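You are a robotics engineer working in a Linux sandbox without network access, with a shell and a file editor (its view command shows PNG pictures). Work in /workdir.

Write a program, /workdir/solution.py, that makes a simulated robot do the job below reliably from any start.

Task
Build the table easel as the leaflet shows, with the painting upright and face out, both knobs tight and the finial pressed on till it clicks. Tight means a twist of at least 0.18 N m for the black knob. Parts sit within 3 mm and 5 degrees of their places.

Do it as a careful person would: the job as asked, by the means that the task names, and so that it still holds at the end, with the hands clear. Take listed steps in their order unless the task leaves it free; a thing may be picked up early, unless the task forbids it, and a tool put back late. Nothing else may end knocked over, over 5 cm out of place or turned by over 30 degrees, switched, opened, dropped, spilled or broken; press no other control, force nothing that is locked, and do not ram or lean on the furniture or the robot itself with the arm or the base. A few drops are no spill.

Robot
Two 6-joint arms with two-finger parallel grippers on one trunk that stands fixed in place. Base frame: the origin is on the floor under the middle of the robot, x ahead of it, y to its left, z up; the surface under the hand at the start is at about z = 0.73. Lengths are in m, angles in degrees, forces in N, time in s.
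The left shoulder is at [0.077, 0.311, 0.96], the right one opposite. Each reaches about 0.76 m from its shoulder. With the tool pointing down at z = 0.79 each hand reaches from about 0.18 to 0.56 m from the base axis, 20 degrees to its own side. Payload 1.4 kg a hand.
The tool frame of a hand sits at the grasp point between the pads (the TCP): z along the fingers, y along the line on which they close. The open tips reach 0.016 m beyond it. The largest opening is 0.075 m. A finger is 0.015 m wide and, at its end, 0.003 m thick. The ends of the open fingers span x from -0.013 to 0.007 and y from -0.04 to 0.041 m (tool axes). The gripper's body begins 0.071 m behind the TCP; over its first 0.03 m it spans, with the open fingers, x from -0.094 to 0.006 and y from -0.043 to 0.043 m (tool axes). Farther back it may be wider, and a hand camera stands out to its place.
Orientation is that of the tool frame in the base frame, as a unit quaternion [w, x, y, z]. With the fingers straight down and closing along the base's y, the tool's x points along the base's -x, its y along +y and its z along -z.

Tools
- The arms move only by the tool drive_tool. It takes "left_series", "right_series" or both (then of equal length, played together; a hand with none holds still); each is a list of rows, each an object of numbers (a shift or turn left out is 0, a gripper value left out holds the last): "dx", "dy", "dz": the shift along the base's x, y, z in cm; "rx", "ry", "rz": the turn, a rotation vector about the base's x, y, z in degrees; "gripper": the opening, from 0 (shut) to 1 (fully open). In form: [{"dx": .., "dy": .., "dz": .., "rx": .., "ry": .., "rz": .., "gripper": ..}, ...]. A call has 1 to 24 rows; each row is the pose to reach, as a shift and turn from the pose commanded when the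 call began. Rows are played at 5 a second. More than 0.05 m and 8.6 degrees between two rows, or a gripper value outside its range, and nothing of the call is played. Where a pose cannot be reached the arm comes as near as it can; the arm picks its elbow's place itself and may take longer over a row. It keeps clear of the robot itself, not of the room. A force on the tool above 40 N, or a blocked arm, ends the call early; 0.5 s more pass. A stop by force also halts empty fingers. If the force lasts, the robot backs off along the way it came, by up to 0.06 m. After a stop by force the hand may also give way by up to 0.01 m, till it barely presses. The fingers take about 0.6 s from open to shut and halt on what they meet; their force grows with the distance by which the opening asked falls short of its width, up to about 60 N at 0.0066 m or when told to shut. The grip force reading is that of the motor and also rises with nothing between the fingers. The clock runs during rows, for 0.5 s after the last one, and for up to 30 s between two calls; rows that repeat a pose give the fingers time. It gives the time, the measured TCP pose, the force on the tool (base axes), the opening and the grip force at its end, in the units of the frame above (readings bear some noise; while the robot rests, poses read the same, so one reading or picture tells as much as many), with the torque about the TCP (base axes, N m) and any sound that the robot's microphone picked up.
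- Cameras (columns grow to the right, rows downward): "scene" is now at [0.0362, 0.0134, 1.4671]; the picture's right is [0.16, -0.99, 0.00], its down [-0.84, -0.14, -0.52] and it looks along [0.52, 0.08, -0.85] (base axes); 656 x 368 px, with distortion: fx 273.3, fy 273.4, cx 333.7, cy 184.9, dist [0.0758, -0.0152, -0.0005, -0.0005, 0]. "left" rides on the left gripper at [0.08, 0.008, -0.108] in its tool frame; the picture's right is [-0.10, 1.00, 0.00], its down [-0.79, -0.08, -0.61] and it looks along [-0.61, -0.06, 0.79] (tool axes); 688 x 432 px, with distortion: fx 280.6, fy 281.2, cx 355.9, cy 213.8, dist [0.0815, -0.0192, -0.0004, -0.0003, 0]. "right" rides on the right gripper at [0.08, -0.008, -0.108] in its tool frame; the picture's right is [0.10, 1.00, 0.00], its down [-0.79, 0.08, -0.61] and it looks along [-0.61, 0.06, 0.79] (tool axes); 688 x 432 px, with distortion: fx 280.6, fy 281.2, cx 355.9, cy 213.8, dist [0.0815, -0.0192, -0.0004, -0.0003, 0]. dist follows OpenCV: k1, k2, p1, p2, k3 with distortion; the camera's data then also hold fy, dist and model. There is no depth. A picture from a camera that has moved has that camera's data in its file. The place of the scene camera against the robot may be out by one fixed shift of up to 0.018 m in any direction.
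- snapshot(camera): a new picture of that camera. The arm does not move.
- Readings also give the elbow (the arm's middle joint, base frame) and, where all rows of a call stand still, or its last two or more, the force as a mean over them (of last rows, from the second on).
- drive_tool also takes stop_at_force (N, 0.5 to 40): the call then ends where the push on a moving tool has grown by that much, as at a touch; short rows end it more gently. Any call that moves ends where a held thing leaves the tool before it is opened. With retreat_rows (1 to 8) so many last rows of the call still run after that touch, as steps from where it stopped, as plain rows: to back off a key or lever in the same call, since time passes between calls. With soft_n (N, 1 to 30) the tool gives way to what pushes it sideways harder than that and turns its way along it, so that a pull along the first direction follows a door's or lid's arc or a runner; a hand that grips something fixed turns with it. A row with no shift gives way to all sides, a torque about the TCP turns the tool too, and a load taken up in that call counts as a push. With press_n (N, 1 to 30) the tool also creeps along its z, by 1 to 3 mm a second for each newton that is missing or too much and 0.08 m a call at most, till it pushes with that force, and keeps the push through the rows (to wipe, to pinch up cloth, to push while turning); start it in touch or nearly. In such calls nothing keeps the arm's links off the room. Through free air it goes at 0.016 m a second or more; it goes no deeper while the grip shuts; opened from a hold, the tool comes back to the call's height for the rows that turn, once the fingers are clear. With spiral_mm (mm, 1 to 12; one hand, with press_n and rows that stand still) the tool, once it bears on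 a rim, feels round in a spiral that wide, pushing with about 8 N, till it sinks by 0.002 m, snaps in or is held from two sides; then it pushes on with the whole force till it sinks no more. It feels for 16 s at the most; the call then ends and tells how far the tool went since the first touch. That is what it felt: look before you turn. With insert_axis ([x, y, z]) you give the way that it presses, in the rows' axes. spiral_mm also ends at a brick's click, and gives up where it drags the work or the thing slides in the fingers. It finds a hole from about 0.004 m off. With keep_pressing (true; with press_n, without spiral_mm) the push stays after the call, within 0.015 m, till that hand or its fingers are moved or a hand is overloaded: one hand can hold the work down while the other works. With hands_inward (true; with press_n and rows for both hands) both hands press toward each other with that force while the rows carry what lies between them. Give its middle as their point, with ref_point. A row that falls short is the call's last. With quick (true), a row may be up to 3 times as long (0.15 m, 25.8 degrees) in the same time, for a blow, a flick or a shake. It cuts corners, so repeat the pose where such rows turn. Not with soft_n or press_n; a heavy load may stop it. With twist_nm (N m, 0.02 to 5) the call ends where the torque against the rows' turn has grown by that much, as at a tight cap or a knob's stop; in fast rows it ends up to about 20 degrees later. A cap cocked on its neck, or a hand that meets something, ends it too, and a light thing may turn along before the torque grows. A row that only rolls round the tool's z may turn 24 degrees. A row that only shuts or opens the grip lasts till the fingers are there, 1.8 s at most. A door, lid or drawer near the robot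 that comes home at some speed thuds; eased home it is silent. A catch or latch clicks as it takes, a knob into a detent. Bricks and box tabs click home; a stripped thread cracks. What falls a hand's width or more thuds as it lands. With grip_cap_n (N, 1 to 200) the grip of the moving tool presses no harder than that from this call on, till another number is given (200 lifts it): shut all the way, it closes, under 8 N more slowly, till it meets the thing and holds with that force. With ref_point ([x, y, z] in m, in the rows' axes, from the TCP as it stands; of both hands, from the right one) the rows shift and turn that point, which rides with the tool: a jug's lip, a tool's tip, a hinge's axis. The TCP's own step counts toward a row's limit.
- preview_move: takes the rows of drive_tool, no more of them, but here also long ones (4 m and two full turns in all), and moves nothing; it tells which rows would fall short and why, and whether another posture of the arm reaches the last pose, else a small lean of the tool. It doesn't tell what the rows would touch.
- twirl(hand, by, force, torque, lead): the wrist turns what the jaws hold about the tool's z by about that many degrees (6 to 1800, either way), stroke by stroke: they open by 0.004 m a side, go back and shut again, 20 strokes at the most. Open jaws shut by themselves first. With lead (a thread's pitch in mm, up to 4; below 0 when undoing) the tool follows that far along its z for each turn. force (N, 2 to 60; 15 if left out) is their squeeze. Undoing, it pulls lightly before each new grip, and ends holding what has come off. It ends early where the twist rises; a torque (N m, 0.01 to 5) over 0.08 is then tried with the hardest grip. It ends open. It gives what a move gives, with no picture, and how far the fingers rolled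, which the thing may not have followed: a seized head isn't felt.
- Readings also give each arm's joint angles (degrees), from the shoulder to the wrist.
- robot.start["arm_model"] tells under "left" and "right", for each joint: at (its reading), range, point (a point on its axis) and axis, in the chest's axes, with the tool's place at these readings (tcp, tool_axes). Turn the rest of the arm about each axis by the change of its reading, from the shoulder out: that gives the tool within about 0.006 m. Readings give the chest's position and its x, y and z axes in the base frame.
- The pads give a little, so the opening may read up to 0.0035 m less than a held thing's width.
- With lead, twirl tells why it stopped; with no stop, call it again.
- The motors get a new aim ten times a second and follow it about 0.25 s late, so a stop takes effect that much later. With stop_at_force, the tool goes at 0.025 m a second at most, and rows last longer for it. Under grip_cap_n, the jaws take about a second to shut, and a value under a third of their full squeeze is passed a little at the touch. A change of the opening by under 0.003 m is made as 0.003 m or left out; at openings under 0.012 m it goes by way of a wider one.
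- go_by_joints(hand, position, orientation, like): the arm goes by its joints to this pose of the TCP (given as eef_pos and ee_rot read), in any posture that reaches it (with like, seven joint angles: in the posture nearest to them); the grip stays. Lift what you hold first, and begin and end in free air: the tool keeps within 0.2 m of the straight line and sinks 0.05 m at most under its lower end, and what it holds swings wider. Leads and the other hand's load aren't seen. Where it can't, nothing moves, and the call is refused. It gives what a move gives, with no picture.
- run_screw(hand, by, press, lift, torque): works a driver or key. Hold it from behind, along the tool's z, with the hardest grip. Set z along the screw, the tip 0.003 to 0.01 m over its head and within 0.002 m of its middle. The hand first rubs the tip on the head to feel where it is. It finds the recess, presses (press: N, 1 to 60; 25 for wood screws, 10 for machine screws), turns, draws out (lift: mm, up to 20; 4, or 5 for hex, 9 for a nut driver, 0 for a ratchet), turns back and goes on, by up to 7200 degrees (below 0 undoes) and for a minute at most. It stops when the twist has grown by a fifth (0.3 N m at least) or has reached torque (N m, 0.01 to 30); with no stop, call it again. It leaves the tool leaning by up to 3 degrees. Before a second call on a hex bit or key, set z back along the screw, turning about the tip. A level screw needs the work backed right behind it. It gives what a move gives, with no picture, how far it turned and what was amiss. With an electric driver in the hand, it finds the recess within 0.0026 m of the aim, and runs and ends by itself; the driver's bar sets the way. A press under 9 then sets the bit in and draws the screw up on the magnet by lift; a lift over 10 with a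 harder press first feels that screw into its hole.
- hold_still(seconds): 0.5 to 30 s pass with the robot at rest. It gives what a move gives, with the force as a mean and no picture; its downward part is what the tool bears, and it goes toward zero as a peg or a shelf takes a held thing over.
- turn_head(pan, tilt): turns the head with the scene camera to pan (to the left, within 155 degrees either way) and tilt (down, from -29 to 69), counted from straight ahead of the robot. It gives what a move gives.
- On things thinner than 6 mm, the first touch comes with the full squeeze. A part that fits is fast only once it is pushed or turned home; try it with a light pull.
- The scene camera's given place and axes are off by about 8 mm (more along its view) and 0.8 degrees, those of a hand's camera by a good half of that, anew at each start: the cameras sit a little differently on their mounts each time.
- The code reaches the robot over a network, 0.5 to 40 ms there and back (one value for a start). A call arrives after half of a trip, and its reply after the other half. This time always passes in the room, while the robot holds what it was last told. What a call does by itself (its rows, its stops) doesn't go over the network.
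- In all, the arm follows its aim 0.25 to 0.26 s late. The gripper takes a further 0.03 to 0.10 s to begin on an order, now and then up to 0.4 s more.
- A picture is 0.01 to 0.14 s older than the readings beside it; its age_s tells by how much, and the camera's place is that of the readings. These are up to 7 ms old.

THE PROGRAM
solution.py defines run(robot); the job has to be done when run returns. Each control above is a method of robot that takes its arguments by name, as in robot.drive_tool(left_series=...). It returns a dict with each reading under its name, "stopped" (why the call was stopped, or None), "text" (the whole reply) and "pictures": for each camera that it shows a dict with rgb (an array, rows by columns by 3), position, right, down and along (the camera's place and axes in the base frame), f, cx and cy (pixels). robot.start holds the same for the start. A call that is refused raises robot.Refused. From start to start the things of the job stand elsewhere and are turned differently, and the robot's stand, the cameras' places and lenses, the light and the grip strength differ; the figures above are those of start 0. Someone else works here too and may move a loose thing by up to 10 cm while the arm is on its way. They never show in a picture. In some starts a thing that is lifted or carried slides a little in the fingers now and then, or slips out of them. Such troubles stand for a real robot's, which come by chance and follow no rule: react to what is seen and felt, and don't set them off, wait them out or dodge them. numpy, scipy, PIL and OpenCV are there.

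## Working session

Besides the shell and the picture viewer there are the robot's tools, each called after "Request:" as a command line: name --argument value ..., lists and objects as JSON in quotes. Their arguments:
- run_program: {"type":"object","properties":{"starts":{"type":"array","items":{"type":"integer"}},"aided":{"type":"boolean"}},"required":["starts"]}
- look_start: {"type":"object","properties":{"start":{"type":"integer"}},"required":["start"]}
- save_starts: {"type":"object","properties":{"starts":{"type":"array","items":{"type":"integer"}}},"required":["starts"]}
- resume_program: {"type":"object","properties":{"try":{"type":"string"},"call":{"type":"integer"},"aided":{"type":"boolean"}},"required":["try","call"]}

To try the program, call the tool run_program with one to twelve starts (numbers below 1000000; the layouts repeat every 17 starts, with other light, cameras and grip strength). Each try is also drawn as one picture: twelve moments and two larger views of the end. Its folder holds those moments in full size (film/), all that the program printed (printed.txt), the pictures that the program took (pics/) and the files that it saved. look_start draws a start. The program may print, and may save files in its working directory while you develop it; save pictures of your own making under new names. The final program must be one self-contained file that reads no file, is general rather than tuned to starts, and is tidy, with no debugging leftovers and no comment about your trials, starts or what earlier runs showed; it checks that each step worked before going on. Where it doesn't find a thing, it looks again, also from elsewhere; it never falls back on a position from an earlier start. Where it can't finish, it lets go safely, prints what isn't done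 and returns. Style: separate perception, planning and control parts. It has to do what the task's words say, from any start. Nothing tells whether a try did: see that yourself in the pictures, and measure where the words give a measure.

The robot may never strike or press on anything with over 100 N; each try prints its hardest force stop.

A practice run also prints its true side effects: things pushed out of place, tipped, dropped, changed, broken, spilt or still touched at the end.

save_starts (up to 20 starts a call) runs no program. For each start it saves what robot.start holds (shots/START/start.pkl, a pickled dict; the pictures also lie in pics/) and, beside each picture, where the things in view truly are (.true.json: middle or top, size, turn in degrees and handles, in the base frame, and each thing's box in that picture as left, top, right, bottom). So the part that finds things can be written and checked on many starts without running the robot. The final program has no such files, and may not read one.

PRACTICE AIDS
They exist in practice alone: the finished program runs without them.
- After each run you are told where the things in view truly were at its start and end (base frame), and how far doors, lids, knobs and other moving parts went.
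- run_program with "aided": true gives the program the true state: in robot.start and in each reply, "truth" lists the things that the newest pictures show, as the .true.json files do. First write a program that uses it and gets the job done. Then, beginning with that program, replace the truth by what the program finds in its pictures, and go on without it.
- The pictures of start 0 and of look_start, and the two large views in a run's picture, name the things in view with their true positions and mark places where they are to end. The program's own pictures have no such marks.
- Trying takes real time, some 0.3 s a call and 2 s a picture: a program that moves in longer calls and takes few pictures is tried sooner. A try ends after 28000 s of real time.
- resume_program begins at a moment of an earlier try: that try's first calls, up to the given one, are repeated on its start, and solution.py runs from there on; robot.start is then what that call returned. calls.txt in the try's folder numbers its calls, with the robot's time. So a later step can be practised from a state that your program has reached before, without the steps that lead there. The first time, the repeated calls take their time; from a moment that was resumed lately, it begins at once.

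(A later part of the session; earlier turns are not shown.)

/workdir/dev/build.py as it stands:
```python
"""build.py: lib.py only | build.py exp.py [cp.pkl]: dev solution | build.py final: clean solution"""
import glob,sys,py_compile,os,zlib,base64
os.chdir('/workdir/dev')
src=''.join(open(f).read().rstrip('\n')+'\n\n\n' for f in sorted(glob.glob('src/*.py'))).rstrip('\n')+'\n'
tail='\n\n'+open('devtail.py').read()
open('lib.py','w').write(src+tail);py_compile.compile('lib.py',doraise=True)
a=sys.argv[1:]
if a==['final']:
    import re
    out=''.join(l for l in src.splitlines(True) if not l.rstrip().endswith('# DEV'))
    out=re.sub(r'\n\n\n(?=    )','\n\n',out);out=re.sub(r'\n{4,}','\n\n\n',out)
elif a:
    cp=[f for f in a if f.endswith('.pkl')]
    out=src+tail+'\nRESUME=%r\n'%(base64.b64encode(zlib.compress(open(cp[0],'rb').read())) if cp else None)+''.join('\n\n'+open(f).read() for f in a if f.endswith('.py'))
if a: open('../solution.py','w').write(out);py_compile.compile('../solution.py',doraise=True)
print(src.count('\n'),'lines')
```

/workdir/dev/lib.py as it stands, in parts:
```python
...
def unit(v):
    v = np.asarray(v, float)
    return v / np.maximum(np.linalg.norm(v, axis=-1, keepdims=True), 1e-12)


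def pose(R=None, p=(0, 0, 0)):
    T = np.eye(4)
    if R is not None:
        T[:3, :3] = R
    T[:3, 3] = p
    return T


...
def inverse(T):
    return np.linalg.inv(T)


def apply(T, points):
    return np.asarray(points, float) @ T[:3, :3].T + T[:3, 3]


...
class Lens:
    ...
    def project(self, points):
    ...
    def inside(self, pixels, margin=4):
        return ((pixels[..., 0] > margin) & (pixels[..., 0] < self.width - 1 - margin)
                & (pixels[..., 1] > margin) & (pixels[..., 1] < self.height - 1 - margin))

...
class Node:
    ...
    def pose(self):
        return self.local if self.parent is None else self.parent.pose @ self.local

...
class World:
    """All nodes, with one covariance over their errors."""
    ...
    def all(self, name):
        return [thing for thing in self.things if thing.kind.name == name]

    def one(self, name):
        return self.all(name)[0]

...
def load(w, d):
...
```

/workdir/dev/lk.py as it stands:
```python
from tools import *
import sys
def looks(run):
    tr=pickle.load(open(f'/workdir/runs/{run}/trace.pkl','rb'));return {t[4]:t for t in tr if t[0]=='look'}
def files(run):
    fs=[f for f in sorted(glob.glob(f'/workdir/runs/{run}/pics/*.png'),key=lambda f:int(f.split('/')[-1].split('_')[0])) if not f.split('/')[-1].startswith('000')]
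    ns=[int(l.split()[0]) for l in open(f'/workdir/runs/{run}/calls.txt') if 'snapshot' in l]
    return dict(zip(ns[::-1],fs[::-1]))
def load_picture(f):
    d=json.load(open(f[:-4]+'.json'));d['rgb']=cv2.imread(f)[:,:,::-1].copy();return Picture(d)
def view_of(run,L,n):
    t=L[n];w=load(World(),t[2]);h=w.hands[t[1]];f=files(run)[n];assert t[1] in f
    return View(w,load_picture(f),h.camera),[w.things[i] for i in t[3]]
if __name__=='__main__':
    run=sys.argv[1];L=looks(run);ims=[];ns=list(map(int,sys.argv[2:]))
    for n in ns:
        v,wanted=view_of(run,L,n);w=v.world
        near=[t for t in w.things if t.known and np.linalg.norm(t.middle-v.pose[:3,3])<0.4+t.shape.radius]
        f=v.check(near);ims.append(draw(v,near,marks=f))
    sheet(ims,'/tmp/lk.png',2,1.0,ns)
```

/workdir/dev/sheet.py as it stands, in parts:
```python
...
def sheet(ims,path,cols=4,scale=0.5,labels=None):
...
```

Request:
run_program --starts '[100,101,114,115]'

```text
start 100: the program ran to its end; ended at 2213 s after 1073 calls; force stops 0; side effects: none; picture: runs/042_start100/film.png
truly, at the start (base frame, m): easel base middle [0.391, 0.157, 0.756], turned 13.0 degrees; easel upright middle [0.538, 0.309, 0.752], turned -90.0 degrees; stop peg middle [0.433, -0.009, 0.749], turned -90.0 degrees; brass collar middle [0.539, -0.03, 0.74], turned 0.0 degrees; easel upright middle [0.538, 0.363, 0.752], turned -90.0 degrees; stop peg middle [0.433, -0.059, 0.749], turned -90.0 degrees; brass collar middle [0.38, -0.046, 0.738], turned -57.0 degrees; easel mast middle [0.538, 0.419, 0.752], turned -90.0 degrees; easel ledge middle [0.58, 0.573, 0.754], turned 4.0 degrees; top rail middle [0.633, 0.494, 0.747], turned 177.0 degrees; landscape painting middle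 [0.533, -0.209, 0.791], turned 180.0 degrees; canvas holder middle [0.63, -0.039, 0.746], turned 90.0 degrees; black knob middle [0.38, -0.249, 0.742], turned -179.0 degrees; black knob middle [0.561, 0.017, 0.744], turned 114.0 degrees; walnut finial middle [0.562, -0.282, 0.741], turned -96.0 degrees; red team shirt middle [0.516, -0.389, 0.765], its own corners (two of the hem, then the upper outer ends) [[0.436, -0.383, 0.732], [0.515, -0.363, 0.731], [0.534, -0.487, 0.731], [0.456, -0.316, 0.733]], the middle of its top edge [0.608, -0.441, 0.732], 18% lying open
truly, at the end (base frame, m): easel base middle [0.357, 0.149, 0.756], turned -168.0 degrees; easel upright middle [0.298, 0.111, 0.869], turned 11.0 degrees; brass collar middle [0.431, 0.117, 0.979], turned 33.0 degrees; easel upright middle [0.426, 0.138, 0.869], turned 11.0 degrees; easel mast middle [0.362, 0.124, 0.87], turned -168.0 degrees; easel ledge middle [0.359, 0.142, 0.815], turned -169.0 degrees; top rail middle [0.365, 0.106, 0.968], turned -168.0 degrees; landscape painting middle [0.36, 0.14, 0.874], turned -169.0 degrees; canvas holder middle [0.363, 0.12, 0.931], turned -169.0 degrees; black knob middle [0.302, 0.089, 0.992], turned -179.0 degrees; black knob middle [0.431, 0.115, 0.992], turned 121.0 degrees; walnut finial middle [0.367, 0.1, 1.001], turned 126.0 degrees; red team shirt middle [0.516, -0.389, 0.765], its own corners (two of the hem, then the upper outer ends) [[0.436, -0.383, 0.732], [0.515, -0.363, 0.731], [0.534, -0.487, 0.731], [0.456, -0.316, 0.733]], the middle of its top edge [0.608, -0.441, 0.732], 18% lying open; ribbed parts board middle [0.544, 0.441, 0.737], turned -92.0 degrees; shipping label middle [0.383, 0.761, 0.805], turned -90.0 degrees; label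 feeder middle [0.409, 0.761, 0.767], turned -90.0 degrees
right collar: the collar is not where it was
The easel is built.

start 101: the program ran to its end; ended at 2209 s after 1073 calls; force stops 0; side effects: none; picture: runs/042_start101/film.png
truly, at the start (base frame, m): easel base middle [0.475, 0.082, 0.756], turned -100.0 degrees; easel upright middle [0.522, 0.249, 0.752], turned -91.0 degrees; stop peg middle [0.413, -0.137, 0.749], turned -83.0 degrees; brass collar middle [0.482, -0.185, 0.74], turned 146.0 degrees; easel upright middle [0.523, 0.303, 0.752], turned -91.0 degrees; stop peg middle [0.419, -0.186, 0.749], turned -83.0 degrees; brass collar middle [0.485, -0.237, 0.74], turned -115.0 degrees; easel mast middle [0.526, 0.359, 0.752], turned -91.0 degrees; easel ledge middle [0.553, 0.525, 0.754], turned 16.0 degrees; top rail middle [0.521, 0.423, 0.751], turned -1.0 degrees; landscape painting middle [0.536, -0.323, 0.791], turned -173.0 degrees; canvas holder middle [0.612, -0.143, 0.746], turned 97.0 degrees; black knob middle [0.55, -0.278, 0.744], turned -160.0 degrees; black knob middle [0.546, -0.099, 0.744], turned 6.0 degrees; walnut finial middle [0.488, -0.299, 0.747], turned -83.0 degrees; red team shirt middle [0.516, -0.489, 0.765], its own corners (two of the hem, then the upper outer ends) [[0.436, -0.483, 0.732], [0.515, -0.463, 0.731], [0.534, -0.587, 0.731], [0.456, -0.416, 0.733]], the middle of its top edge [0.608, -0.541, 0.732], 18% lying open
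truly, at the end (base frame, m): easel base middle [0.435, 0.031, 0.756], turned -168.0 degrees; easel upright middle [0.504, 0.02, 0.869], turned -168.0 degrees; stop peg middle [0.502, 0.032, 0.799], turned -162.0 degrees; brass collar middle [0.508, -0.001, 0.979], turned 121.0 degrees; easel upright middle [0.376, -0.006, 0.869], turned -168.0 degrees; stop peg middle [0.373, 0.005, 0.798], turned -175.0 degrees; easel mast middle [0.44, 0.007, 0.87], turned -168.0 degrees; easel ledge middle [0.437, 0.024, 0.815], turned -168.0 degrees; top rail middle [0.444, -0.011, 0.968], turned 12.0 degrees; landscape painting middle [0.438, 0.022, 0.874], turned -168.0 degrees; canvas holder middle [0.441, 0.003, 0.931], turned -168.0 degrees; black knob middle [0.381, -0.029, 0.992], turned -47.0 degrees; black knob middle [0.509, -0.002, 0.992], turned 76.0 degrees; walnut finial middle [0.445, -0.017, 1.001], turned 133.0 degrees; shipping label middle [0.383, 0.661, 0.805], turned -90.0 degrees; red team shirt middle [0.516, -0.489, 0.765], its own corners (two of the hem, then the upper outer ends) [[0.436, -0.483, 0.732], [0.515, -0.463, 0.731], [0.534, -0.587, 0.731], [0.456, -0.416, 0.733]], the middle of its top edge [0.608, -0.541, 0.732], 18% lying open
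finial: the finial had to be pushed within reach
The easel is built.

start 114: the program ran to its end; ended at 2053 s after 1066 calls; force stops 0; side effects: none; picture: runs/042_start114/film.png
truly, at the start (base frame, m): easel base middle [0.453, 0.021, 0.756], turned -86.0 degrees; easel upright middle [0.544, 0.168, 0.752], turned -90.0 degrees; stop peg middle [0.438, -0.153, 0.749], turned -93.0 degrees; brass collar middle [0.409, -0.289, 0.74], turned 146.0 degrees; easel upright middle [0.545, 0.222, 0.752], turned -90.0 degrees; stop peg middle [0.436, -0.203, 0.749], turned -93.0 degrees; brass collar middle [0.497, -0.315, 0.74], turned -72.0 degrees; easel mast middle [0.546, 0.278, 0.752], turned -90.0 degrees; easel ledge middle [0.616, 0.458, 0.749], turned -24.0 degrees; top rail middle [0.479, 0.424, 0.743], turned 92.0 degrees; landscape painting middle [0.528, -0.357, 0.791], turned 177.0 degrees; canvas holder middle [0.633, -0.192, 0.746], turned 87.0 degrees; black knob middle [0.564, -0.293, 0.744], turned -113.0 degrees; black knob middle [0.393, -0.374, 0.744], turned 126.0 degrees; walnut finial middle [0.561, -0.222, 0.747], turned 72.0 degrees; shipping label middle [0.383, 0.611, 0.805], turned -90.0 degrees
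truly, at the end (base frame, m): easel base middle [0.363, -0.001, 0.756], turned 178.0 degrees; easel upright middle [0.296, -0.023, 0.869], turned 178.0 degrees; brass collar middle [0.427, -0.05, 0.979], turned 104.0 degrees; easel upright middle [0.427, -0.028, 0.869], turned 177.0 degrees; stop peg middle [0.428, -0.016, 0.799], turned -175.0 degrees; brass collar middle [0.295, -0.044, 0.98], turned 59.0 degrees; easel mast middle [0.362, -0.026, 0.87], turned 178.0 degrees; easel ledge middle [0.363, -0.008, 0.815], turned 178.0 degrees; top rail middle [0.361, -0.045, 0.968], turned -3.0 degrees; landscape painting middle [0.362, -0.01, 0.874], turned 178.0 degrees; canvas holder middle [0.361, -0.03, 0.93], turned 178.0 degrees; black knob middle [0.426, -0.051, 0.992], turned 14.0 degrees; black knob middle [0.296, -0.046, 0.992], turned -164.0 degrees; walnut finial middle [0.361, -0.051, 1.001], turned -140.0 degrees; shipping label middle [0.383, 0.611, 0.805], turned -90.0 degrees; label feeder middle [0.409, 0.611, 0.767], turned -90.0 degrees
ledge: the ledge slipped out of the fingers
The easel is built.

start 115: the program ran to its end; ended at 2076 s after 1035 calls; force stops 0; side effects: none; picture: runs/042_start115/film.png
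truly, at the start (base frame, m): easel base middle [0.455, -0.029, 0.756], turned -88.0 degrees; easel upright middle [0.566, 0.131, 0.752], turned -83.0 degrees; stop peg middle [0.435, -0.189, 0.749], turned -92.0 degrees; brass collar middle [0.51, -0.192, 0.74], turned -92.0 degrees; easel upright middle [0.56, 0.185, 0.752], turned -83.0 degrees; stop peg middle [0.433, -0.239, 0.749], turned -92.0 degrees; brass collar middle [0.517, -0.285, 0.74], turned -152.0 degrees; easel mast middle [0.555, 0.241, 0.752], turned -83.0 degrees; easel ledge middle [0.553, 0.411, 0.754], turned -145.0 degrees; top rail middle [0.541, 0.302, 0.751], turned 7.0 degrees; landscape painting middle [0.528, -0.393, 0.791], turned 178.0 degrees; canvas holder middle [0.631, -0.226, 0.746], turned 88.0 degrees; black knob middle [0.579, -0.288, 0.744], turned 78.0 degrees; black knob middle [0.509, -0.456, 0.738], turned 62.0 degrees; walnut finial middle [0.327, -0.283, 0.741], turned 16.0 degrees; shipping label middle [0.383, 0.561, 0.805], turned -90.0 degrees
truly, at the end (base frame, m): easel base middle [0.362, -0.002, 0.756], turned 155.0 degrees; easel upright middle [0.412, -0.052, 0.869], turned -25.0 degrees; stop peg middle [0.417, -0.041, 0.799], turned 142.0 degrees; easel upright middle [0.292, 0.004, 0.869], turned -25.0 degrees; stop peg middle [0.297, 0.015, 0.799], turned 149.0 degrees; easel mast middle [0.352, -0.024, 0.87], turned 155.0 degrees; easel ledge middle [0.359, -0.008, 0.815], turned 155.0 degrees; top rail middle [0.345, -0.04, 0.968], turned -25.0 degrees; landscape painting middle [0.358, -0.01, 0.874], turned 155.0 degrees; canvas holder middle [0.35, -0.028, 0.931], turned 155.0 degrees; black knob middle [0.283, -0.017, 0.992], turned -169.0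 degrees; black knob middle [0.402, -0.072, 0.992], turned -150.0 degrees; walnut finial middle [0.342, -0.046, 1.001], turned 178.0 degrees; shipping label middle [0.383, 0.561, 0.805], turned -90.0 degrees; label feeder middle [0.409, 0.561, 0.767], turned -90.0 degrees; red team shirt middle [0.516, -0.589, 0.765], its own corners (two of the hem, then the upper outer ends) [[0.436, -0.583, 0.732], [0.515, -0.563, 0.731], [0.534, -0.687, 0.731], [0.456, -0.516, 0.733]], the middle of its top edge [0.608, -0.641, 0.732], 18% lying open
The easel is built.
```

```bash
cd /workdir/runs; for s in 100 101 114 115; do echo == $s; grep -E "SOUND|SETBACK|FINAL.*(peg|painting)" 042_start$s/log.txt | cut -c1-130; grep -E "LOOK AT.*collar" 042_start$s/log.txt | cut -c1-80; done; cd ../dev; cat > end.py <<'E'
"""end.py RUN...: last pictures that show the top of the easel"""
from lk import *
ims=[];names=[]
for run in sys.argv[1:]:
    L=looks(run);got=0
    for n in sorted(L)[::-1]:
        w=load(World(),L[n][2]);h=w.hands[L[n][1]];cs=np.array([t.middle for t in w.all('collar')]);c=apply(inverse(h.camera.pose),cs);p=h.lens.project(c)
        up=unit(h.camera.pose[:3,3]-cs.mean(0))@w.one('rail').pose[:3,2]
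        if c[:,2].min()>0.04 and h.lens.inside(p,15).all() and abs(up)<0.62 and np.linalg.norm(p[0]-p[1])>60:
            im=cv2.imread(files(run)[n]);m=p.mean(0);k=330/(np.abs(p[0]-p[1]).max()+130)
            ims.append(cv2.warpAffine(im,np.array([[-k,0,165+k*m[0]],[0,-k,130+k*m[1]]]),(330,260),flags=cv2.INTER_CUBIC));names.append(f'{run[9:]}:{n}/{max(L)}');got+=1
            if got==2: break
sheet(ims,'/tmp/lk.png',4,1.0,names)
E
python end.py 042_start100 042_start101 042_start114 042_start115 041_start96 041_start99
```

```text
== 100
 993.8 SETBACK the collar is not where it was
2143.5   SOUND ['heard: snap']
2212.6 FINAL left peg [-0.2 0.4 -0.3|0.6 -0.0 0.0] [-0.22  0.6  -0.44]
2212.6 FINAL right peg [-0.2 0.2 0.1|0.7 1.3 0.2] [-0.1   0.65 -0.4 ]
2212.6 FINAL painting [-1.7 0.1 -0.6|-0.1 0.1 -0.6] [-1.27  0.08 -0.24]
1130.4 LOOK AT left collar True False [-0.44  0.95  0.84]
1242.2 LOOK AT right collar True False [0.33 0.52 1.09]
== 101
1930.5 SETBACK the finial had to be pushed within reach
2054.5   SOUND ['heard: snap']
2209.1 FINAL left peg [-0.5 0.4 0.4|0.5 0.2 -0.1] [-0.09  0.26  0.11]
2209.1 FINAL right peg [-0.5 0.2 1.8|0.5 0.4 -0.1] [-0.26  0.22  1.02]
2209.1 FINAL painting [-1.5 0.2 -0.9|-0.0 0.1 0.1] [-0.58 -0.08 -0.44]
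1026.9 LOOK AT left collar True False [-1.06 -0.36  0.55]
1109.7 LOOK AT right collar True False [-0.61  0.3   1.32]
== 114
 569.3 SETBACK the ledge slipped out of the fingers
1962.7   SOUND ['heard: snap']
2053.3 FINAL left peg [-0.3 0.2 0.2|-0.1 -0.1 0.1] [-0.35 -1.15  0.02]
2053.3 FINAL right peg [-0.2 -0.3 0.5|-0.5 0.3 0.1] [ 0.3  -0.03  0.33]
2053.3 FINAL painting [1.1 0.6 -1.0|0.2 -0.4 0.2] [ 0.83  1.29 -0.33]
1011.8 LOOK AT left collar True False [-0.45  0.2   0.36]
1115.1 LOOK AT right collar True False [ 0.98 -0.06  0.29]
== 115
2005.2   SOUND ['heard: snap']
2076.0 FINAL left peg [-0.3 0.0 1.2|0.6 -0.4 0.0] [-0.34  0.12  0.87]
2076.0 FINAL right peg [-0.1 0.3 0.8|0.9 0.8 0.0] [-0.06  0.1   0.56]
2076.0 FINAL painting [-0.4 0.4 -0.6|-0.2 0.4 -0.2] [ 0.45  0.24 -0.3 ]
1065.3 LOOK AT left collar True False [0.33 0.77 0.77]
1135.5 LOOK AT right collar True False [-0.77  0.49  1.7 ]
```

View /tmp/lk.png

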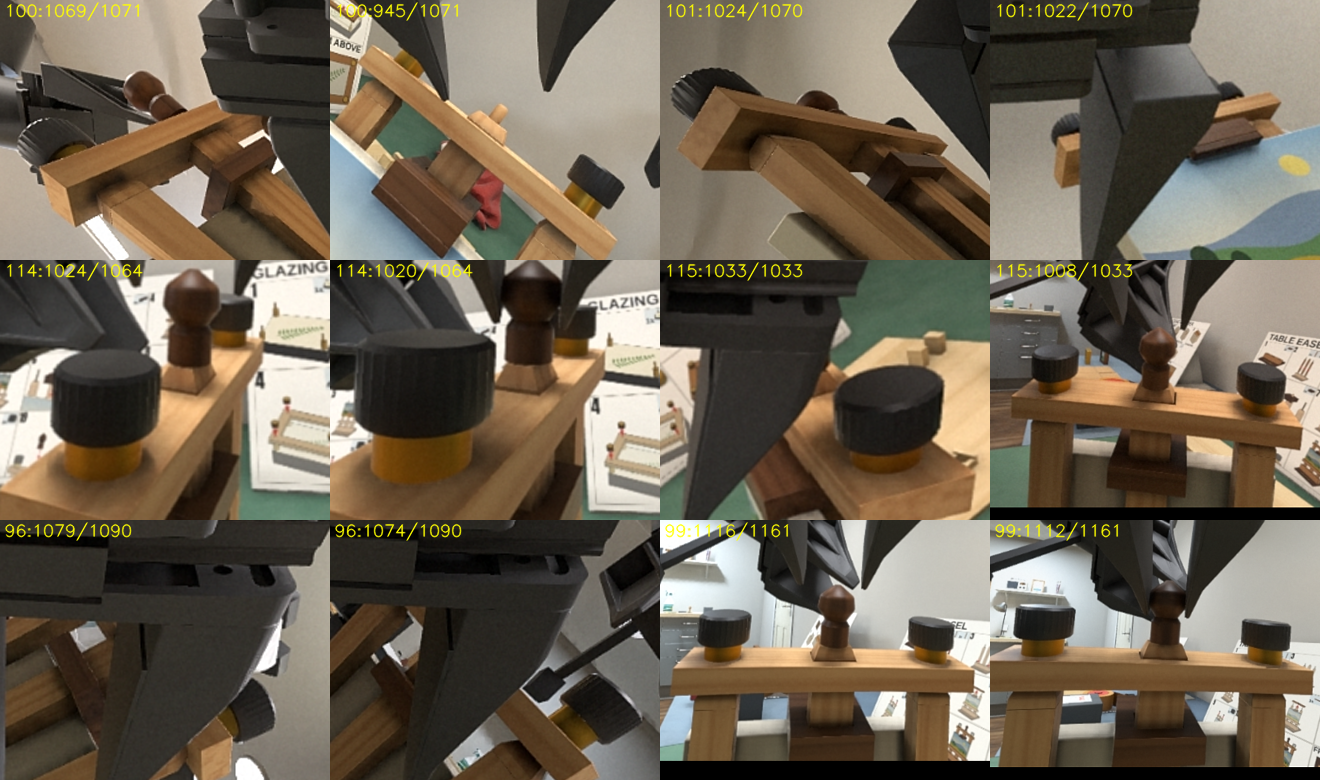

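```bash
cd /workdir/dev; python build.py final; python lint.py | grep -v "UNDEFINED .* top"; wc -l ../solution.py; awk 'length>135' ../solution.py | wc -l; grep -n -i -E "debug|trial|start [0-9]|open\(|pickle|np\.save|imwrite|truth" ../solution.py | head -20; head -40 ../solution.py
```

```text
4152 lines
4105 ../solution.py
0
import collections
import contextlib
import functools
import itertools
import math
import re
from dataclasses import dataclass, field

import cv2
import numpy as np
from scipy.linalg import block_diag
from scipy.ndimage import distance_transform_edt
from scipy.spatial import ConvexHull, cKDTree
from scipy.spatial.transform import Rotation

# ======================================================================
# Geometry: poses are 4 x 4 matrices, lengths in m, angles in radians
# ======================================================================

MM = 0.001
DEG = math.pi / 180
X, Y, Z = np.eye(3)


def unit(v):
    v = np.asarray(v, float)
    return v / np.maximum(np.linalg.norm(v, axis=-1, keepdims=True), 1e-12)


def pose(R=None, p=(0, 0, 0)):
    T = np.eye(4)
    if R is not None:
        T[:3, :3] = R
    T[:3, 3] = p
    return T


def shift(x=0.0, y=0.0, z=0.0):
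    return pose(None, (x, y, z))
```

```bash
cd /workdir; cp solution.py /tmp/final_v1.py; md5sum solution.py; python -c "
import solution; print('ok')"; grep -n "print(" solution.py | head -30; sed -n '/^class Job/,$p' solution.py
```

```text
432b2654e6caa705ad8ee238c4bbe3e9  solution.py
ok
4044:                print(f"{step.name}: {setback}")
4099:                print(f"Giving up: {trouble}")
4101:        print("Not done: " + ", ".join(undone) if undone else "The easel is built.")
class Job:
    TRIES = 12
    # By how much more a part may be off while further work is still going to shake it.
    SLACK = 0.6 * MM
    # How far (mm) a part may seem to be off along its axes. Across a hole or a bar it has no room to be off at all.
    LIMITS = {"peg": (6, 6, 1.7), "painting": (1.3, 4.5, 2.5), "knob": (6, 6, 11)}

    def __init__(self, robot):
        self.world = World()
        self.rig, self.planner = Rig(robot, self.world), SitePlanner(self.world)
        self.handling = Handling(self.world, self.rig, self.planner)
        self.scouting = Scouting(self.handling)
        self.base, self.site, self.done = self.world.one("base"), None, set()

    def is_home(self, step, slack=0.0):
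        if step.kind.name == "finial":
            return self.world.at(step).fast
        return np.all((np.abs(way_home(self.world, step)) - slack) / MM < self.LIMITS.get(step.kind.name, (6, 6, 2.3)))

    def stand_base(self, step):
        """Sets the base where the arms reach all of the easel."""
        if self.site is None:
            self.site = self.planner.site()
        off = step_between(self.site, self.base.pose)
        if self.base.holder or np.linalg.norm(off[:3]) > 8 * MM or np.linalg.norm(off[3:]) > 4 * DEG:
            self.handling.put_down(self.base, self.handling.bring(self.base, resting(self.site, step.kind)))
        self.base.place = step

    def choose(self, spare, goal):
        for thing in spare:
            self.handling.examine(thing)
        return self.planner.easiest(spare, goal)[0] if len(spare) > 1 else spare[0]

    def look_at(self, step):
        """Looks anew at a part that sits in the easel; tells whether it is seen there."""
        thing, seen = self.world.at(step), set()
        self.world.loosen(thing, thing.surprises)
        for hand in self.world.hands.values():
            fitting = Fitting(self.handling, step, thing, hand)
            with contextlib.suppress(Setback):
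                fitting.inspect(0.45 * MM if step.kind.name == "peg" else 0.8 * MM)
            seen |= fitting.seen
        if thing not in seen:
            fitting.is_gone(step.travel)
        return thing in seen | fitting.seen

    def mend(self, step, fitting):
        """Pushes a part along if it has only slid, and else takes it anew."""
        thing, way = self.world.at(step), way_home(self.world, step)
        if self.is_home(step):
            return
        if abs(way @ step.kind.slide) > 0.6 * np.linalg.norm(way) and len(self.planner.failures) < 2:
            with contextlib.suppress(OutOfReach):
                return Nudging(self.handling, step, thing).run()
        if step.kind.name == "painting" and self.world.one("holder").place:
            raise OutOfReach(thing)
        hand, tool, width = self.planner.best_finisher(thing)
        self.handling.seize(hand, thing, tool, width)
        fitting(self.handling, step, thing).run(is_in=True)

    def fit(self, step):
        """Fits a step's part, or sets right one that is in but not at its place."""
        thing, fitting = self.world.at(step), FITTINGS.get(step.kind.name, Fitting)
        if not thing:
            spare = [thing for thing in self.world.all(step.kind.name) if not thing.place]
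            goal = goal_of(step, self.base.pose @ EASEL)
            thing = next((thing for thing in spare if thing.holder), None) or self.choose(spare, goal)
            self.world.relabel(thing, inverse(self.handling.bring(thing, goal)) @ goal.pose)
            fitting(self.handling, step, thing).run()
        if not self.is_home(step):
            self.look_at(step)
            self.mend(step, fitting)
        if not self.is_home(step):
            if np.linalg.norm(self.world.misplacement(step) * (1, 1, 0) * (1 - step.kind.slide)) > 15 * MM:
                self.world.put(thing, thing.pose, spread(1, 1), None, thing)
                thing.place = None
            raise Setback(f"the {step.name} is not at its place")

    def tighten(self, step):
        self.fit(step)
        Tightening(self.handling, step, self.world.at(step)).run()

    def recover(self, setback):
        """Notes what has failed, and forgets a thing that is not where it was believed to be."""
        if self.handling.attempt and not isinstance(setback, (Slipped, TurnedRound)):
            self.planner.failures.append(self.handling.attempt)
        self.handling.attempt = None
        thing = setback.thing if isinstance(setback, Missing) else None
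        hand = thing and thing.holder
        if hand and not isinstance(setback, Slipped) and thing.kind.fills(hand.opening, thing.width):
            self.handling.shake(hand, 3, 5)
        elif thing is self.base or thing and not (thing.place and (thing.place in self.done or self.look_at(thing.place))):
            if hand:
                self.world.forget(thing)
                self.handling.open_and_withdraw(hand, thing.width)
            self.scouting.park_hands()
            self.world.forget(thing)
            thing.place = thing.place if thing is self.base else None

    def work_at(self, step, action, setback=None):
        """Does some work on a step's part, if need be in several tries. A knob is done only once it is tight."""
        self.planner.failures = []
        for _ in range(self.TRIES):
            try:
                if setback:
                    self.recover(setback)
                self.scouting.catch_up(step.kind)
                action(step)
                if step.kind.name != "knob" or self.world.at(step).fast:
                    self.done.add(step)
                return
            except Setback as trouble:
                setback = trouble
                print(f"{step.name}: {setback}")
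        if not (self.world.at(step) and self.base.known):
            raise setback

    def fit_all(self, *names):
        for step in steps_of(*names):
            self.work_at(step, self.fit)

    def look_back(self, *names, slack=0.0):
        """Looks again at parts that only friction keeps at their places, and sets right those that have crept."""
        for step in steps_of(*names):
            self.look_at(step)
            if not self.is_home(step, slack):
                self.work_at(step, self.fit)
                if np.linalg.norm(self.world.misplacement(step)) > 3 * MM:
                    self.done.discard(step)

    def make_sure_of(self, step):
        """Looks again at a part that lies loose at its place, and fetches it back if it has come off."""
        if not self.look_at(step):
            self.done.discard(step)
            self.work_at(step, self.fit, Missing(self.world.at(step)))

    def build(self):
        """Both knobs go on before either is tightened, for that can shake an uncovered collar off its stud."""
        self.work_at(STEPS[0], self.stand_base)
        self.fit_all("mast", "upright", "peg")
        self.look_back("peg")
        self.fit_all("ledge", "painting", "holder", "rail", "collar")
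        self.look_back("peg", slack=self.SLACK)
        for collar, knob in zip(steps_of("collar"), steps_of("knob")):
            self.make_sure_of(collar)
            self.work_at(knob, self.fit)
        for knob in steps_of("knob"):
            self.work_at(knob, self.tighten)
            self.look_back("peg", slack=self.SLACK)
        self.fit_all("finial")
        self.look_back("peg", "painting")

    def let_go(self):
        """Puts down whatever a hand still holds, and takes both hands clear."""
        for thing in self.world.things:
            if thing.holder:
                space = self.planner.space(without=thing)
                takers = self.planner.takers(thing, space)
                route = self.planner.by_table(thing.kind, takers, {}, space) or self.planner.anyhow(thing, space)
                with contextlib.suppress(Missing):
                    self.handling.put_down(thing, route.pose)
        self.scouting.park_hands()

    def run(self):
        for stage in (self.build, self.let_go):
            try:
                stage()
            except Exception as trouble:
                print(f"Giving up: {trouble}")
        undone = [step.name for step in STEPS if step not in self.done]
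        print("Not done: " + ", ".join(undone) if undone else "The easel is built.")


def run(robot):
    Job(robot).run()
```

Request:
run_program --starts '[102,103,104,105]'

```text
start 102: the program ran to its end; ended at 683 s after 341 calls; force stops 0; side effects: none; picture: runs/043_start102/film.png
truly, at the start (base frame, m): easel base middle [0.535, 0.11, 0.756], turned -178.0 degrees; easel upright middle [0.531, 0.245, 0.752], turned -91.0 degrees; stop peg middle [0.433, -0.109, 0.749], turned -90.0 degrees; brass collar middle [0.539, -0.242, 0.74], turned -20.0 degrees; easel upright middle [0.532, 0.299, 0.752], turned -91.0 degrees; stop peg middle [0.433, -0.159, 0.749], turned -90.0 degrees; brass collar middle [0.565, -0.194, 0.74], turned -63.0 degrees; easel mast middle [0.534, 0.355, 0.752], turned -91.0 degrees; easel ledge middle [0.539, 0.519, 0.754], turned 26.0 degrees; top rail middle [0.529, 0.418, 0.751], turned -1.0 degrees; landscape painting middle [0.533, -0.309, 0.791], turned 180.0 degrees; canvas holder middle [0.63, -0.139, 0.746], turned 90.0 degrees; black knob middle [0.592, -0.267, 0.744], turned -49.0 degrees; black knob middle [0.436, -0.248, 0.744], turned -159.0 degrees; walnut finial middle [0.399, -0.396, 0.741], turned 69.0 degrees; red team shirt middle [0.516, -0.489, 0.765], its own corners (two of the hem, then the upper outer ends) [[0.436, -0.483, 0.732], [0.515, -0.463, 0.731], [0.534, -0.587, 0.731], [0.456, -0.416, 0.733]], the middle of its top edge [0.608, -0.541, 0.732], 18% lying open
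truly, at the end (base frame, m): easel base middle [0.434, 0.1, 0.756], turned -151.0 degrees; easel upright middle [0.389, 0.047, 0.869], turned -151.0 degrees; stop peg middle [0.264, -0.359, 0.735], turned -172.0 degrees; brass collar middle [0.539, -0.242, 0.74], turned -20.0 degrees; easel upright middle [0.451, 0.357, 0.749], turned 52.0 degrees; stop peg middle [0.433, -0.16, 0.749], turned -90.0 degrees; brass collar middle [0.565, -0.194, 0.74], turned -62.0 degrees; easel mast middle [0.446, 0.079, 0.87], turned -151.0 degrees; easel ledge middle [0.539, 0.519, 0.754], turned 26.0 degrees; top rail middle [0.529, 0.418, 0.751], turned -1.0 degrees; landscape painting middle [0.533, -0.31, 0.791], turned -180.0 degrees; canvas holder middle [0.63, -0.139, 0.746], turned 90.0 degrees; black knob middle [0.592, -0.267, 0.744], turned -49.0 degrees; black knob middle [0.436, -0.248, 0.744], turned -159.0 degrees; walnut finial middle [0.399, -0.396, 0.741], turned 69.0 degrees; shipping label middle [0.383, 0.661, 0.805], turned -90.0 degrees
left peg: the base is not where it was
left peg: the peg is not where it was
left peg: the peg is not where it was
left peg: the peg is not where it was
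left peg: the peg is not where it was
left peg: the peg is not where it was
left peg: the peg is not where it was
left peg: the base is not where it was
left peg: the base is not where it was
left peg: the base is not where it was
left peg: the base is not where it was
left peg: the base is not where it was
Giving up: the base is not where it was
Not done: left peg, right peg, ledge, painting, holder, rail, left collar, right collar, left knob, right knob, finial

start 103: the program ran to its end; ended at 2238 s after 1081 calls; force stops 0; side effects: none; picture: runs/043_start103/film.png
truly, at the start (base frame, m): easel base middle [0.52, 0.063, 0.756], turned 80.0 degrees; easel upright middle [0.549, 0.236, 0.752], turned -86.0 degrees; stop peg middle [0.433, -0.109, 0.749], turned -90.0 degrees; brass collar middle [0.517, -0.147, 0.74], turned 167.0 degrees; easel upright middle [0.545, 0.289, 0.752], turned -86.0 degrees; stop peg middle [0.433, -0.159, 0.749], turned -90.0 degrees; brass collar middle [0.394, -0.249, 0.74], turned -120.0 degrees; easel mast middle [0.542, 0.345, 0.752], turned -86.0 degrees; easel ledge middle [0.595, 0.516, 0.752], turned 34.0 degrees; top rail middle [0.531, 0.408, 0.751], turned 4.0 degrees; landscape painting middle [0.533, -0.309, 0.791], turned 180.0 degrees; canvas holder middle [0.63, -0.139, 0.746], turned 90.0 degrees; black knob middle [0.485, -0.225, 0.744], turned -34.0 degrees; walnut finial middle [0.365, -0.392, 0.741], turned 95.0 degrees; shipping label middle [0.383, 0.661, 0.805], turned -90.0 degrees; fittings board middle [0.533, -0.209, 0.745], turned -90.0 degrees
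truly, at the end (base frame, m): easel base middle [0.359, 0.058, 0.756], turned 177.0 degrees; easel upright middle [0.423, 0.031, 0.869], turned 177.0 degrees; stop peg middle [0.424, 0.045, 0.799], turned -177.0 degrees; easel upright middle [0.292, 0.037, 0.869], turned 177.0 degrees; easel mast middle [0.358, 0.033, 0.87], turned 177.0 degrees; easel ledge middle [0.359, 0.051, 0.815], turned 177.0 degrees; top rail middle [0.357, 0.015, 0.968], turned -3.0 degrees; landscape painting middle [0.359, 0.049, 0.874], turned 177.0 degrees; canvas holder middle [0.359, 0.029, 0.93], turned 177.0 degrees; black knob middle [0.292, 0.015, 0.992], turned 32.0 degrees; black knob middle [0.422, 0.008, 0.992], turned -10.0 degrees; walnut finial middle [0.357, 0.008, 1.001], turned 94.0 degrees; shipping label middle [0.383, 0.661, 0.805], turned -90.0 degrees; red team shirt middle [0.517, -0.489, 0.764], its own corners (two of the hem, then the upper outer ends) [[0.436, -0.483, 0.732], [0.515, -0.463, 0.731], [0.534, -0.587, 0.731], [0.456, -0.416, 0.733]], the middle of its top edge [0.608, -0.541, 0.732], 17% lying open; label feeder middle [0.409, 0.661, 0.767], turned -90.0 degrees; ribbed parts board middle [0.535, 0.363, 0.737], turned -86.0 degrees
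mast: the base is not where it was
left knob: the right hand has met something
The easel is built.

start 104: the program ran to its end; ended at 2044 s after 997 calls; force stops 0; side effects: none; picture: runs/043_start104/film.png
truly, at the start (base frame, m): easel base middle [0.532, 0.004, 0.756], turned 9.0 degrees; easel upright middle [0.588, 0.183, 0.752], turned -90.0 degrees; stop peg middle [0.483, -0.159, 0.749], turned -90.0 degrees; brass collar middle [0.542, -0.262, 0.74], turned 96.0 degrees; easel upright middle [0.588, 0.237, 0.752], turned -90.0 degrees; stop peg middle [0.483, -0.209, 0.749], turned -90.0 degrees; brass collar middle [0.423, -0.34, 0.734], turned -17.0 degrees; easel mast middle [0.589, 0.293, 0.752], turned -90.0 degrees; easel ledge middle [0.525, 0.456, 0.753], turned 159.0 degrees; top rail middle [0.583, 0.356, 0.751], turned 0.0 degrees; landscape painting middle [0.583, -0.359, 0.791], turned 180.0 degrees; canvas holder middle [0.68, -0.189, 0.746], turned 90.0 degrees; black knob middle [0.556, -0.139, 0.744], turned 26.0 degrees; black knob middle [0.651, -0.253, 0.744], turned -123.0 degrees; walnut finial middle [0.591, -0.285, 0.747], turned -3.0 degrees; shipping label middle [0.433, 0.611, 0.805], turned -90.0 degrees
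truly, at the end (base frame, m): easel base middle [0.421, 0.023, 0.756], turned -180.0 degrees; easel upright middle [0.487, -0.002, 0.869], turned 0.0 degrees; stop peg middle [0.487, 0.011, 0.799], turned 166.0 degrees; brass collar middle [0.487, -0.023, 0.979], turned 97.0 degrees; easel upright middle [0.355, -0.003, 0.869], turned 0.0 degrees; brass collar middle [0.355, -0.023, 0.979], turned 37.0 degrees; easel mast middle [0.421, -0.003, 0.87], turned -180.0 degrees; easel ledge middle [0.421, 0.016, 0.815], turned -180.0 degrees; top rail middle [0.421, -0.021, 0.968], turned 0.0 degrees; landscape painting middle [0.421, 0.013, 0.874], turned -180.0 degrees; canvas holder middle [0.421, -0.006, 0.931], turned -180.0 degrees; black knob middle [0.487, -0.025, 0.992], turned 112.0 degrees; black knob middle [0.356, -0.026, 0.992], turned -11.0 degrees; walnut finial middle [0.421, -0.027, 1.001], turned 174.0 degrees; shipping label middle [0.433, 0.611, 0.805], turned -90.0 degrees; label feeder middle [0.459, 0.611, 0.767], turned -90.0 degrees
ledge: no way was found to hold the ledge right
The easel is built.

start 105: the program ran to its end; ended at 1997 s after 981 calls; force stops 0; side effects: none; picture: runs/043_start105/film.png
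truly, at the start (base frame, m): easel base middle [0.412, 0.157, 0.756], turned 179.0 degrees; easel upright middle [0.549, 0.309, 0.752], turned -86.0 degrees; stop peg middle [0.443, 0.003, 0.749], turned -94.0 degrees; brass collar middle [0.496, -0.089, 0.74], turned 161.0 degrees; easel upright middle [0.545, 0.363, 0.752], turned -86.0 degrees; stop peg middle [0.439, -0.047, 0.749], turned -94.0 degrees; brass collar middle [0.515, -0.158, 0.74], turned -119.0 degrees; easel mast middle [0.541, 0.419, 0.752], turned -86.0 degrees; easel ledge middle [0.608, 0.645, 0.74], turned 0.0 degrees; top rail middle [0.563, 0.525, 0.751], turned 159.0 degrees; landscape painting middle [0.53, -0.203, 0.791], turned 176.0 degrees; canvas holder middle [0.637, -0.039, 0.746], turned 86.0 degrees; black knob middle [0.588, 0.02, 0.744], turned -49.0 degrees; black knob middle [0.602, -0.116, 0.744], turned -71.0 degrees; walnut finial middle [0.427, -0.244, 0.743], turned -26.0 degrees; red team shirt middle [0.516, -0.389, 0.765], its own corners (two of the hem, then the upper outer ends) [[0.436, -0.383, 0.732], [0.515, -0.363, 0.731], [0.534, -0.487, 0.731], [0.456, -0.316, 0.733]], the middle of its top edge [0.608, -0.441, 0.732], 18% lying open
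truly, at the end (base frame, m): easel base middle [0.329, 0.151, 0.756], turned -168.0 degrees; easel upright middle [0.398, 0.141, 0.869], turned 11.0 degrees; easel upright middle [0.269, 0.114, 0.869], turned -168.0 degrees; stop peg middle [0.395, 0.153, 0.799], turned -161.0 degrees; easel mast middle [0.334, 0.126, 0.87], turned -168.0 degrees; easel ledge middle [0.33, 0.145, 0.815], turned -168.0 degrees; top rail middle [0.337, 0.109, 0.968], turned -168.0 degrees; landscape painting middle [0.331, 0.143, 0.874], turned -168.0 degrees; canvas holder middle [0.334, 0.123, 0.93], turned -168.0 degrees; black knob middle [0.402, 0.119, 0.992], turned 12.0 degrees; black knob middle [0.274, 0.092, 0.992], turned 57.0 degrees; walnut finial middle [0.339, 0.102, 1.001], turned -179.0 degrees; red team shirt middle [0.516, -0.389, 0.765], its own corners (two of the hem, then the upper outer ends) [[0.436, -0.383, 0.732], [0.515, -0.363, 0.731], [0.534, -0.487, 0.731], [0.456, -0.316, 0.733]], the middle of its top edge [0.608, -0.441, 0.732], 18% lying open; ribbed parts board middle [0.534, 0.436, 0.737], turned -86.0 degrees; shipping label middle [0.383, 0.761, 0.805], turned -90.0 degrees; label feeder middle [0.409, 0.761, 0.767], turned -90.0 degrees
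The easel is built.
```

View /workdir/runs/043_start102/film.png

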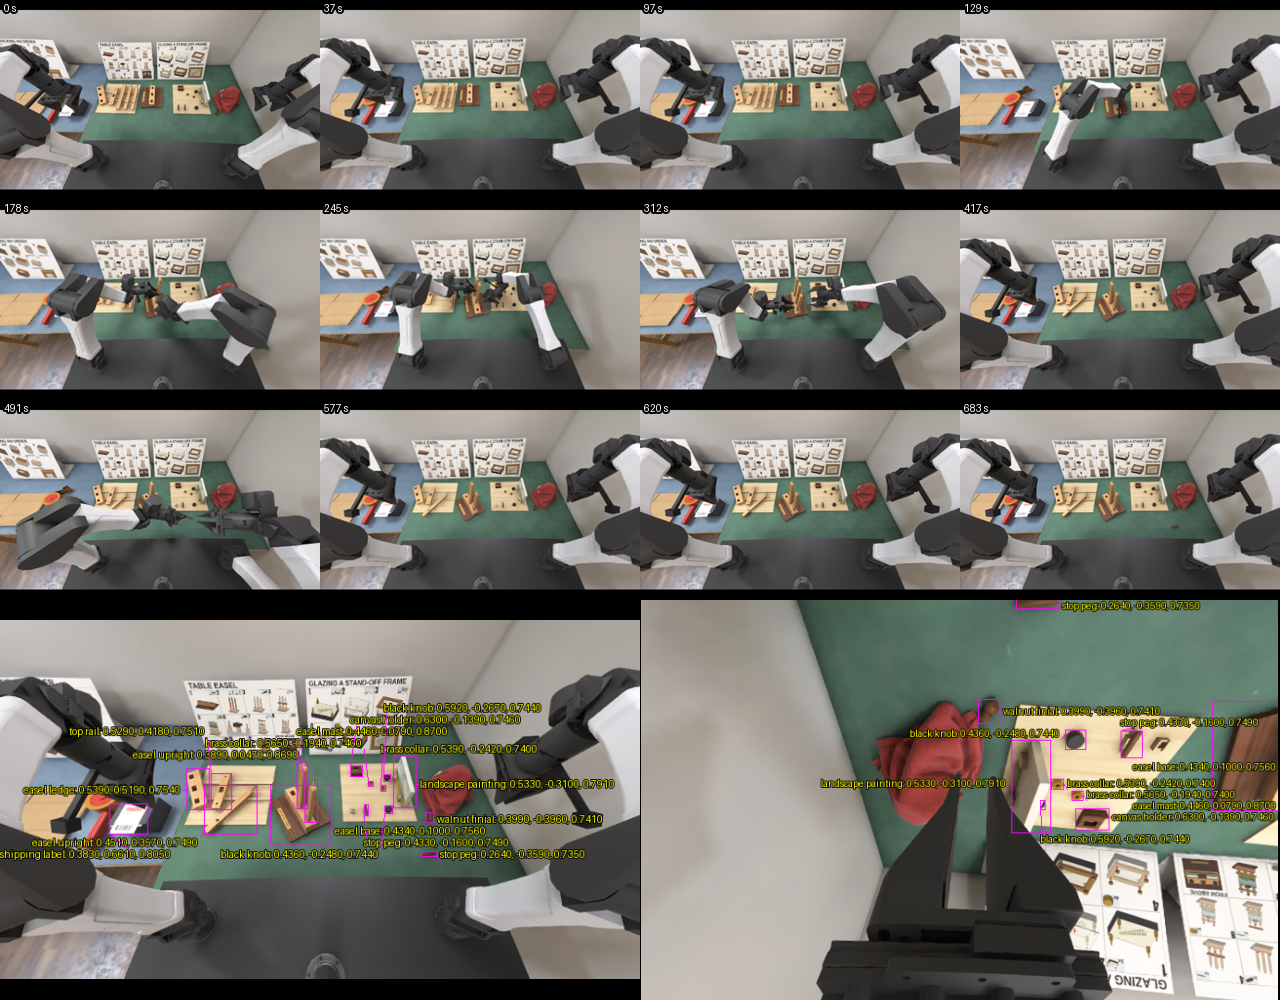

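```bash
cd /workdir/runs/043_start102; ls; ls pics | wc -l; head -c 1500 calls.txt; echo; wc calls.txt; ls film
```

```text
calls.txt
film
film.png
pics
printed.txt
solution.py
266
1 1.9 s drive_tool
2 4.0 s drive_tool
3 5.0 s turn_head
4 5.0 s snapshot
5 9.6 s drive_tool
6 9.6 s snapshot
7 14.9 s drive_tool
8 14.9 s snapshot
9 18.5 s drive_tool
10 21.8 s drive_tool
11 21.8 s snapshot
12 26.2 s drive_tool
13 26.2 s snapshot
14 30.4 s drive_tool
15 30.4 s snapshot
16 33.7 s drive_tool
17 36.8 s drive_tool
18 40.2 s drive_tool
19 40.2 s snapshot
20 43.0 s drive_tool
21 43.0 s snapshot
22 47.4 s drive_tool
23 47.4 s snapshot
24 52.0 s drive_tool
25 52.0 s snapshot
26 56.9 s drive_tool
27 56.9 s snapshot
28 62.2 s drive_tool
29 82.3 s drive_tool
30 82.3 s snapshot
31 86.6 s drive_tool
32 90.5 s drive_tool
33 90.5 s snapshot
34 94.0 s drive_tool
35 96.9 s drive_tool
36 109.3 s drive_tool
37 113.2 s drive_tool
38 113.2 s snapshot
39 115.3 s drive_tool
40 115.3 s snapshot
41 117.2 s drive_tool
42 119.0 s drive_tool
43 119.9 s drive_tool
44 122.2 s drive_tool
45 122.2 s snapshot
46 125.0 s drive_tool
47 125.0 s snapshot
48 127.3 s drive_tool
49 129.2 s drive_tool
50 130.1 s drive_tool
51 132.4 s drive_tool
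52 132.4 s snapshot
53 132.8 s snapshot
54 136.5 s drive_tool
55 139.7 s drive_tool
56 139.7 s snapshot
57 141.0 s drive_tool
58 145.0 s drive_tool
59 145.0 s snapshot
60 147.0 s drive_tool
61 147.0 s snapshot
62 149.0 s drive_tool
63 150.7 s drive_tool
64 152.4 s drive_tool
65 154.6 s drive_tool
66 155.5 s drive_tool
67 157.6 s drive_tool
68 157.6 s snapshot
69 161.8 s drive_tool
70 165.1 s drive_tool
71 167.0 s drive_tool
72 167.0 s snapshot
73 170.7 s driv
 341 1364 7435 calls.txt
00_0s.png
01_37s.png
02_97s.png
03_129s.png
04_178s.png
05_245s.png
06_312s.png
07_417s.png
08_491s.png
09_577s.png
10_620s.png
11_683s.png
```

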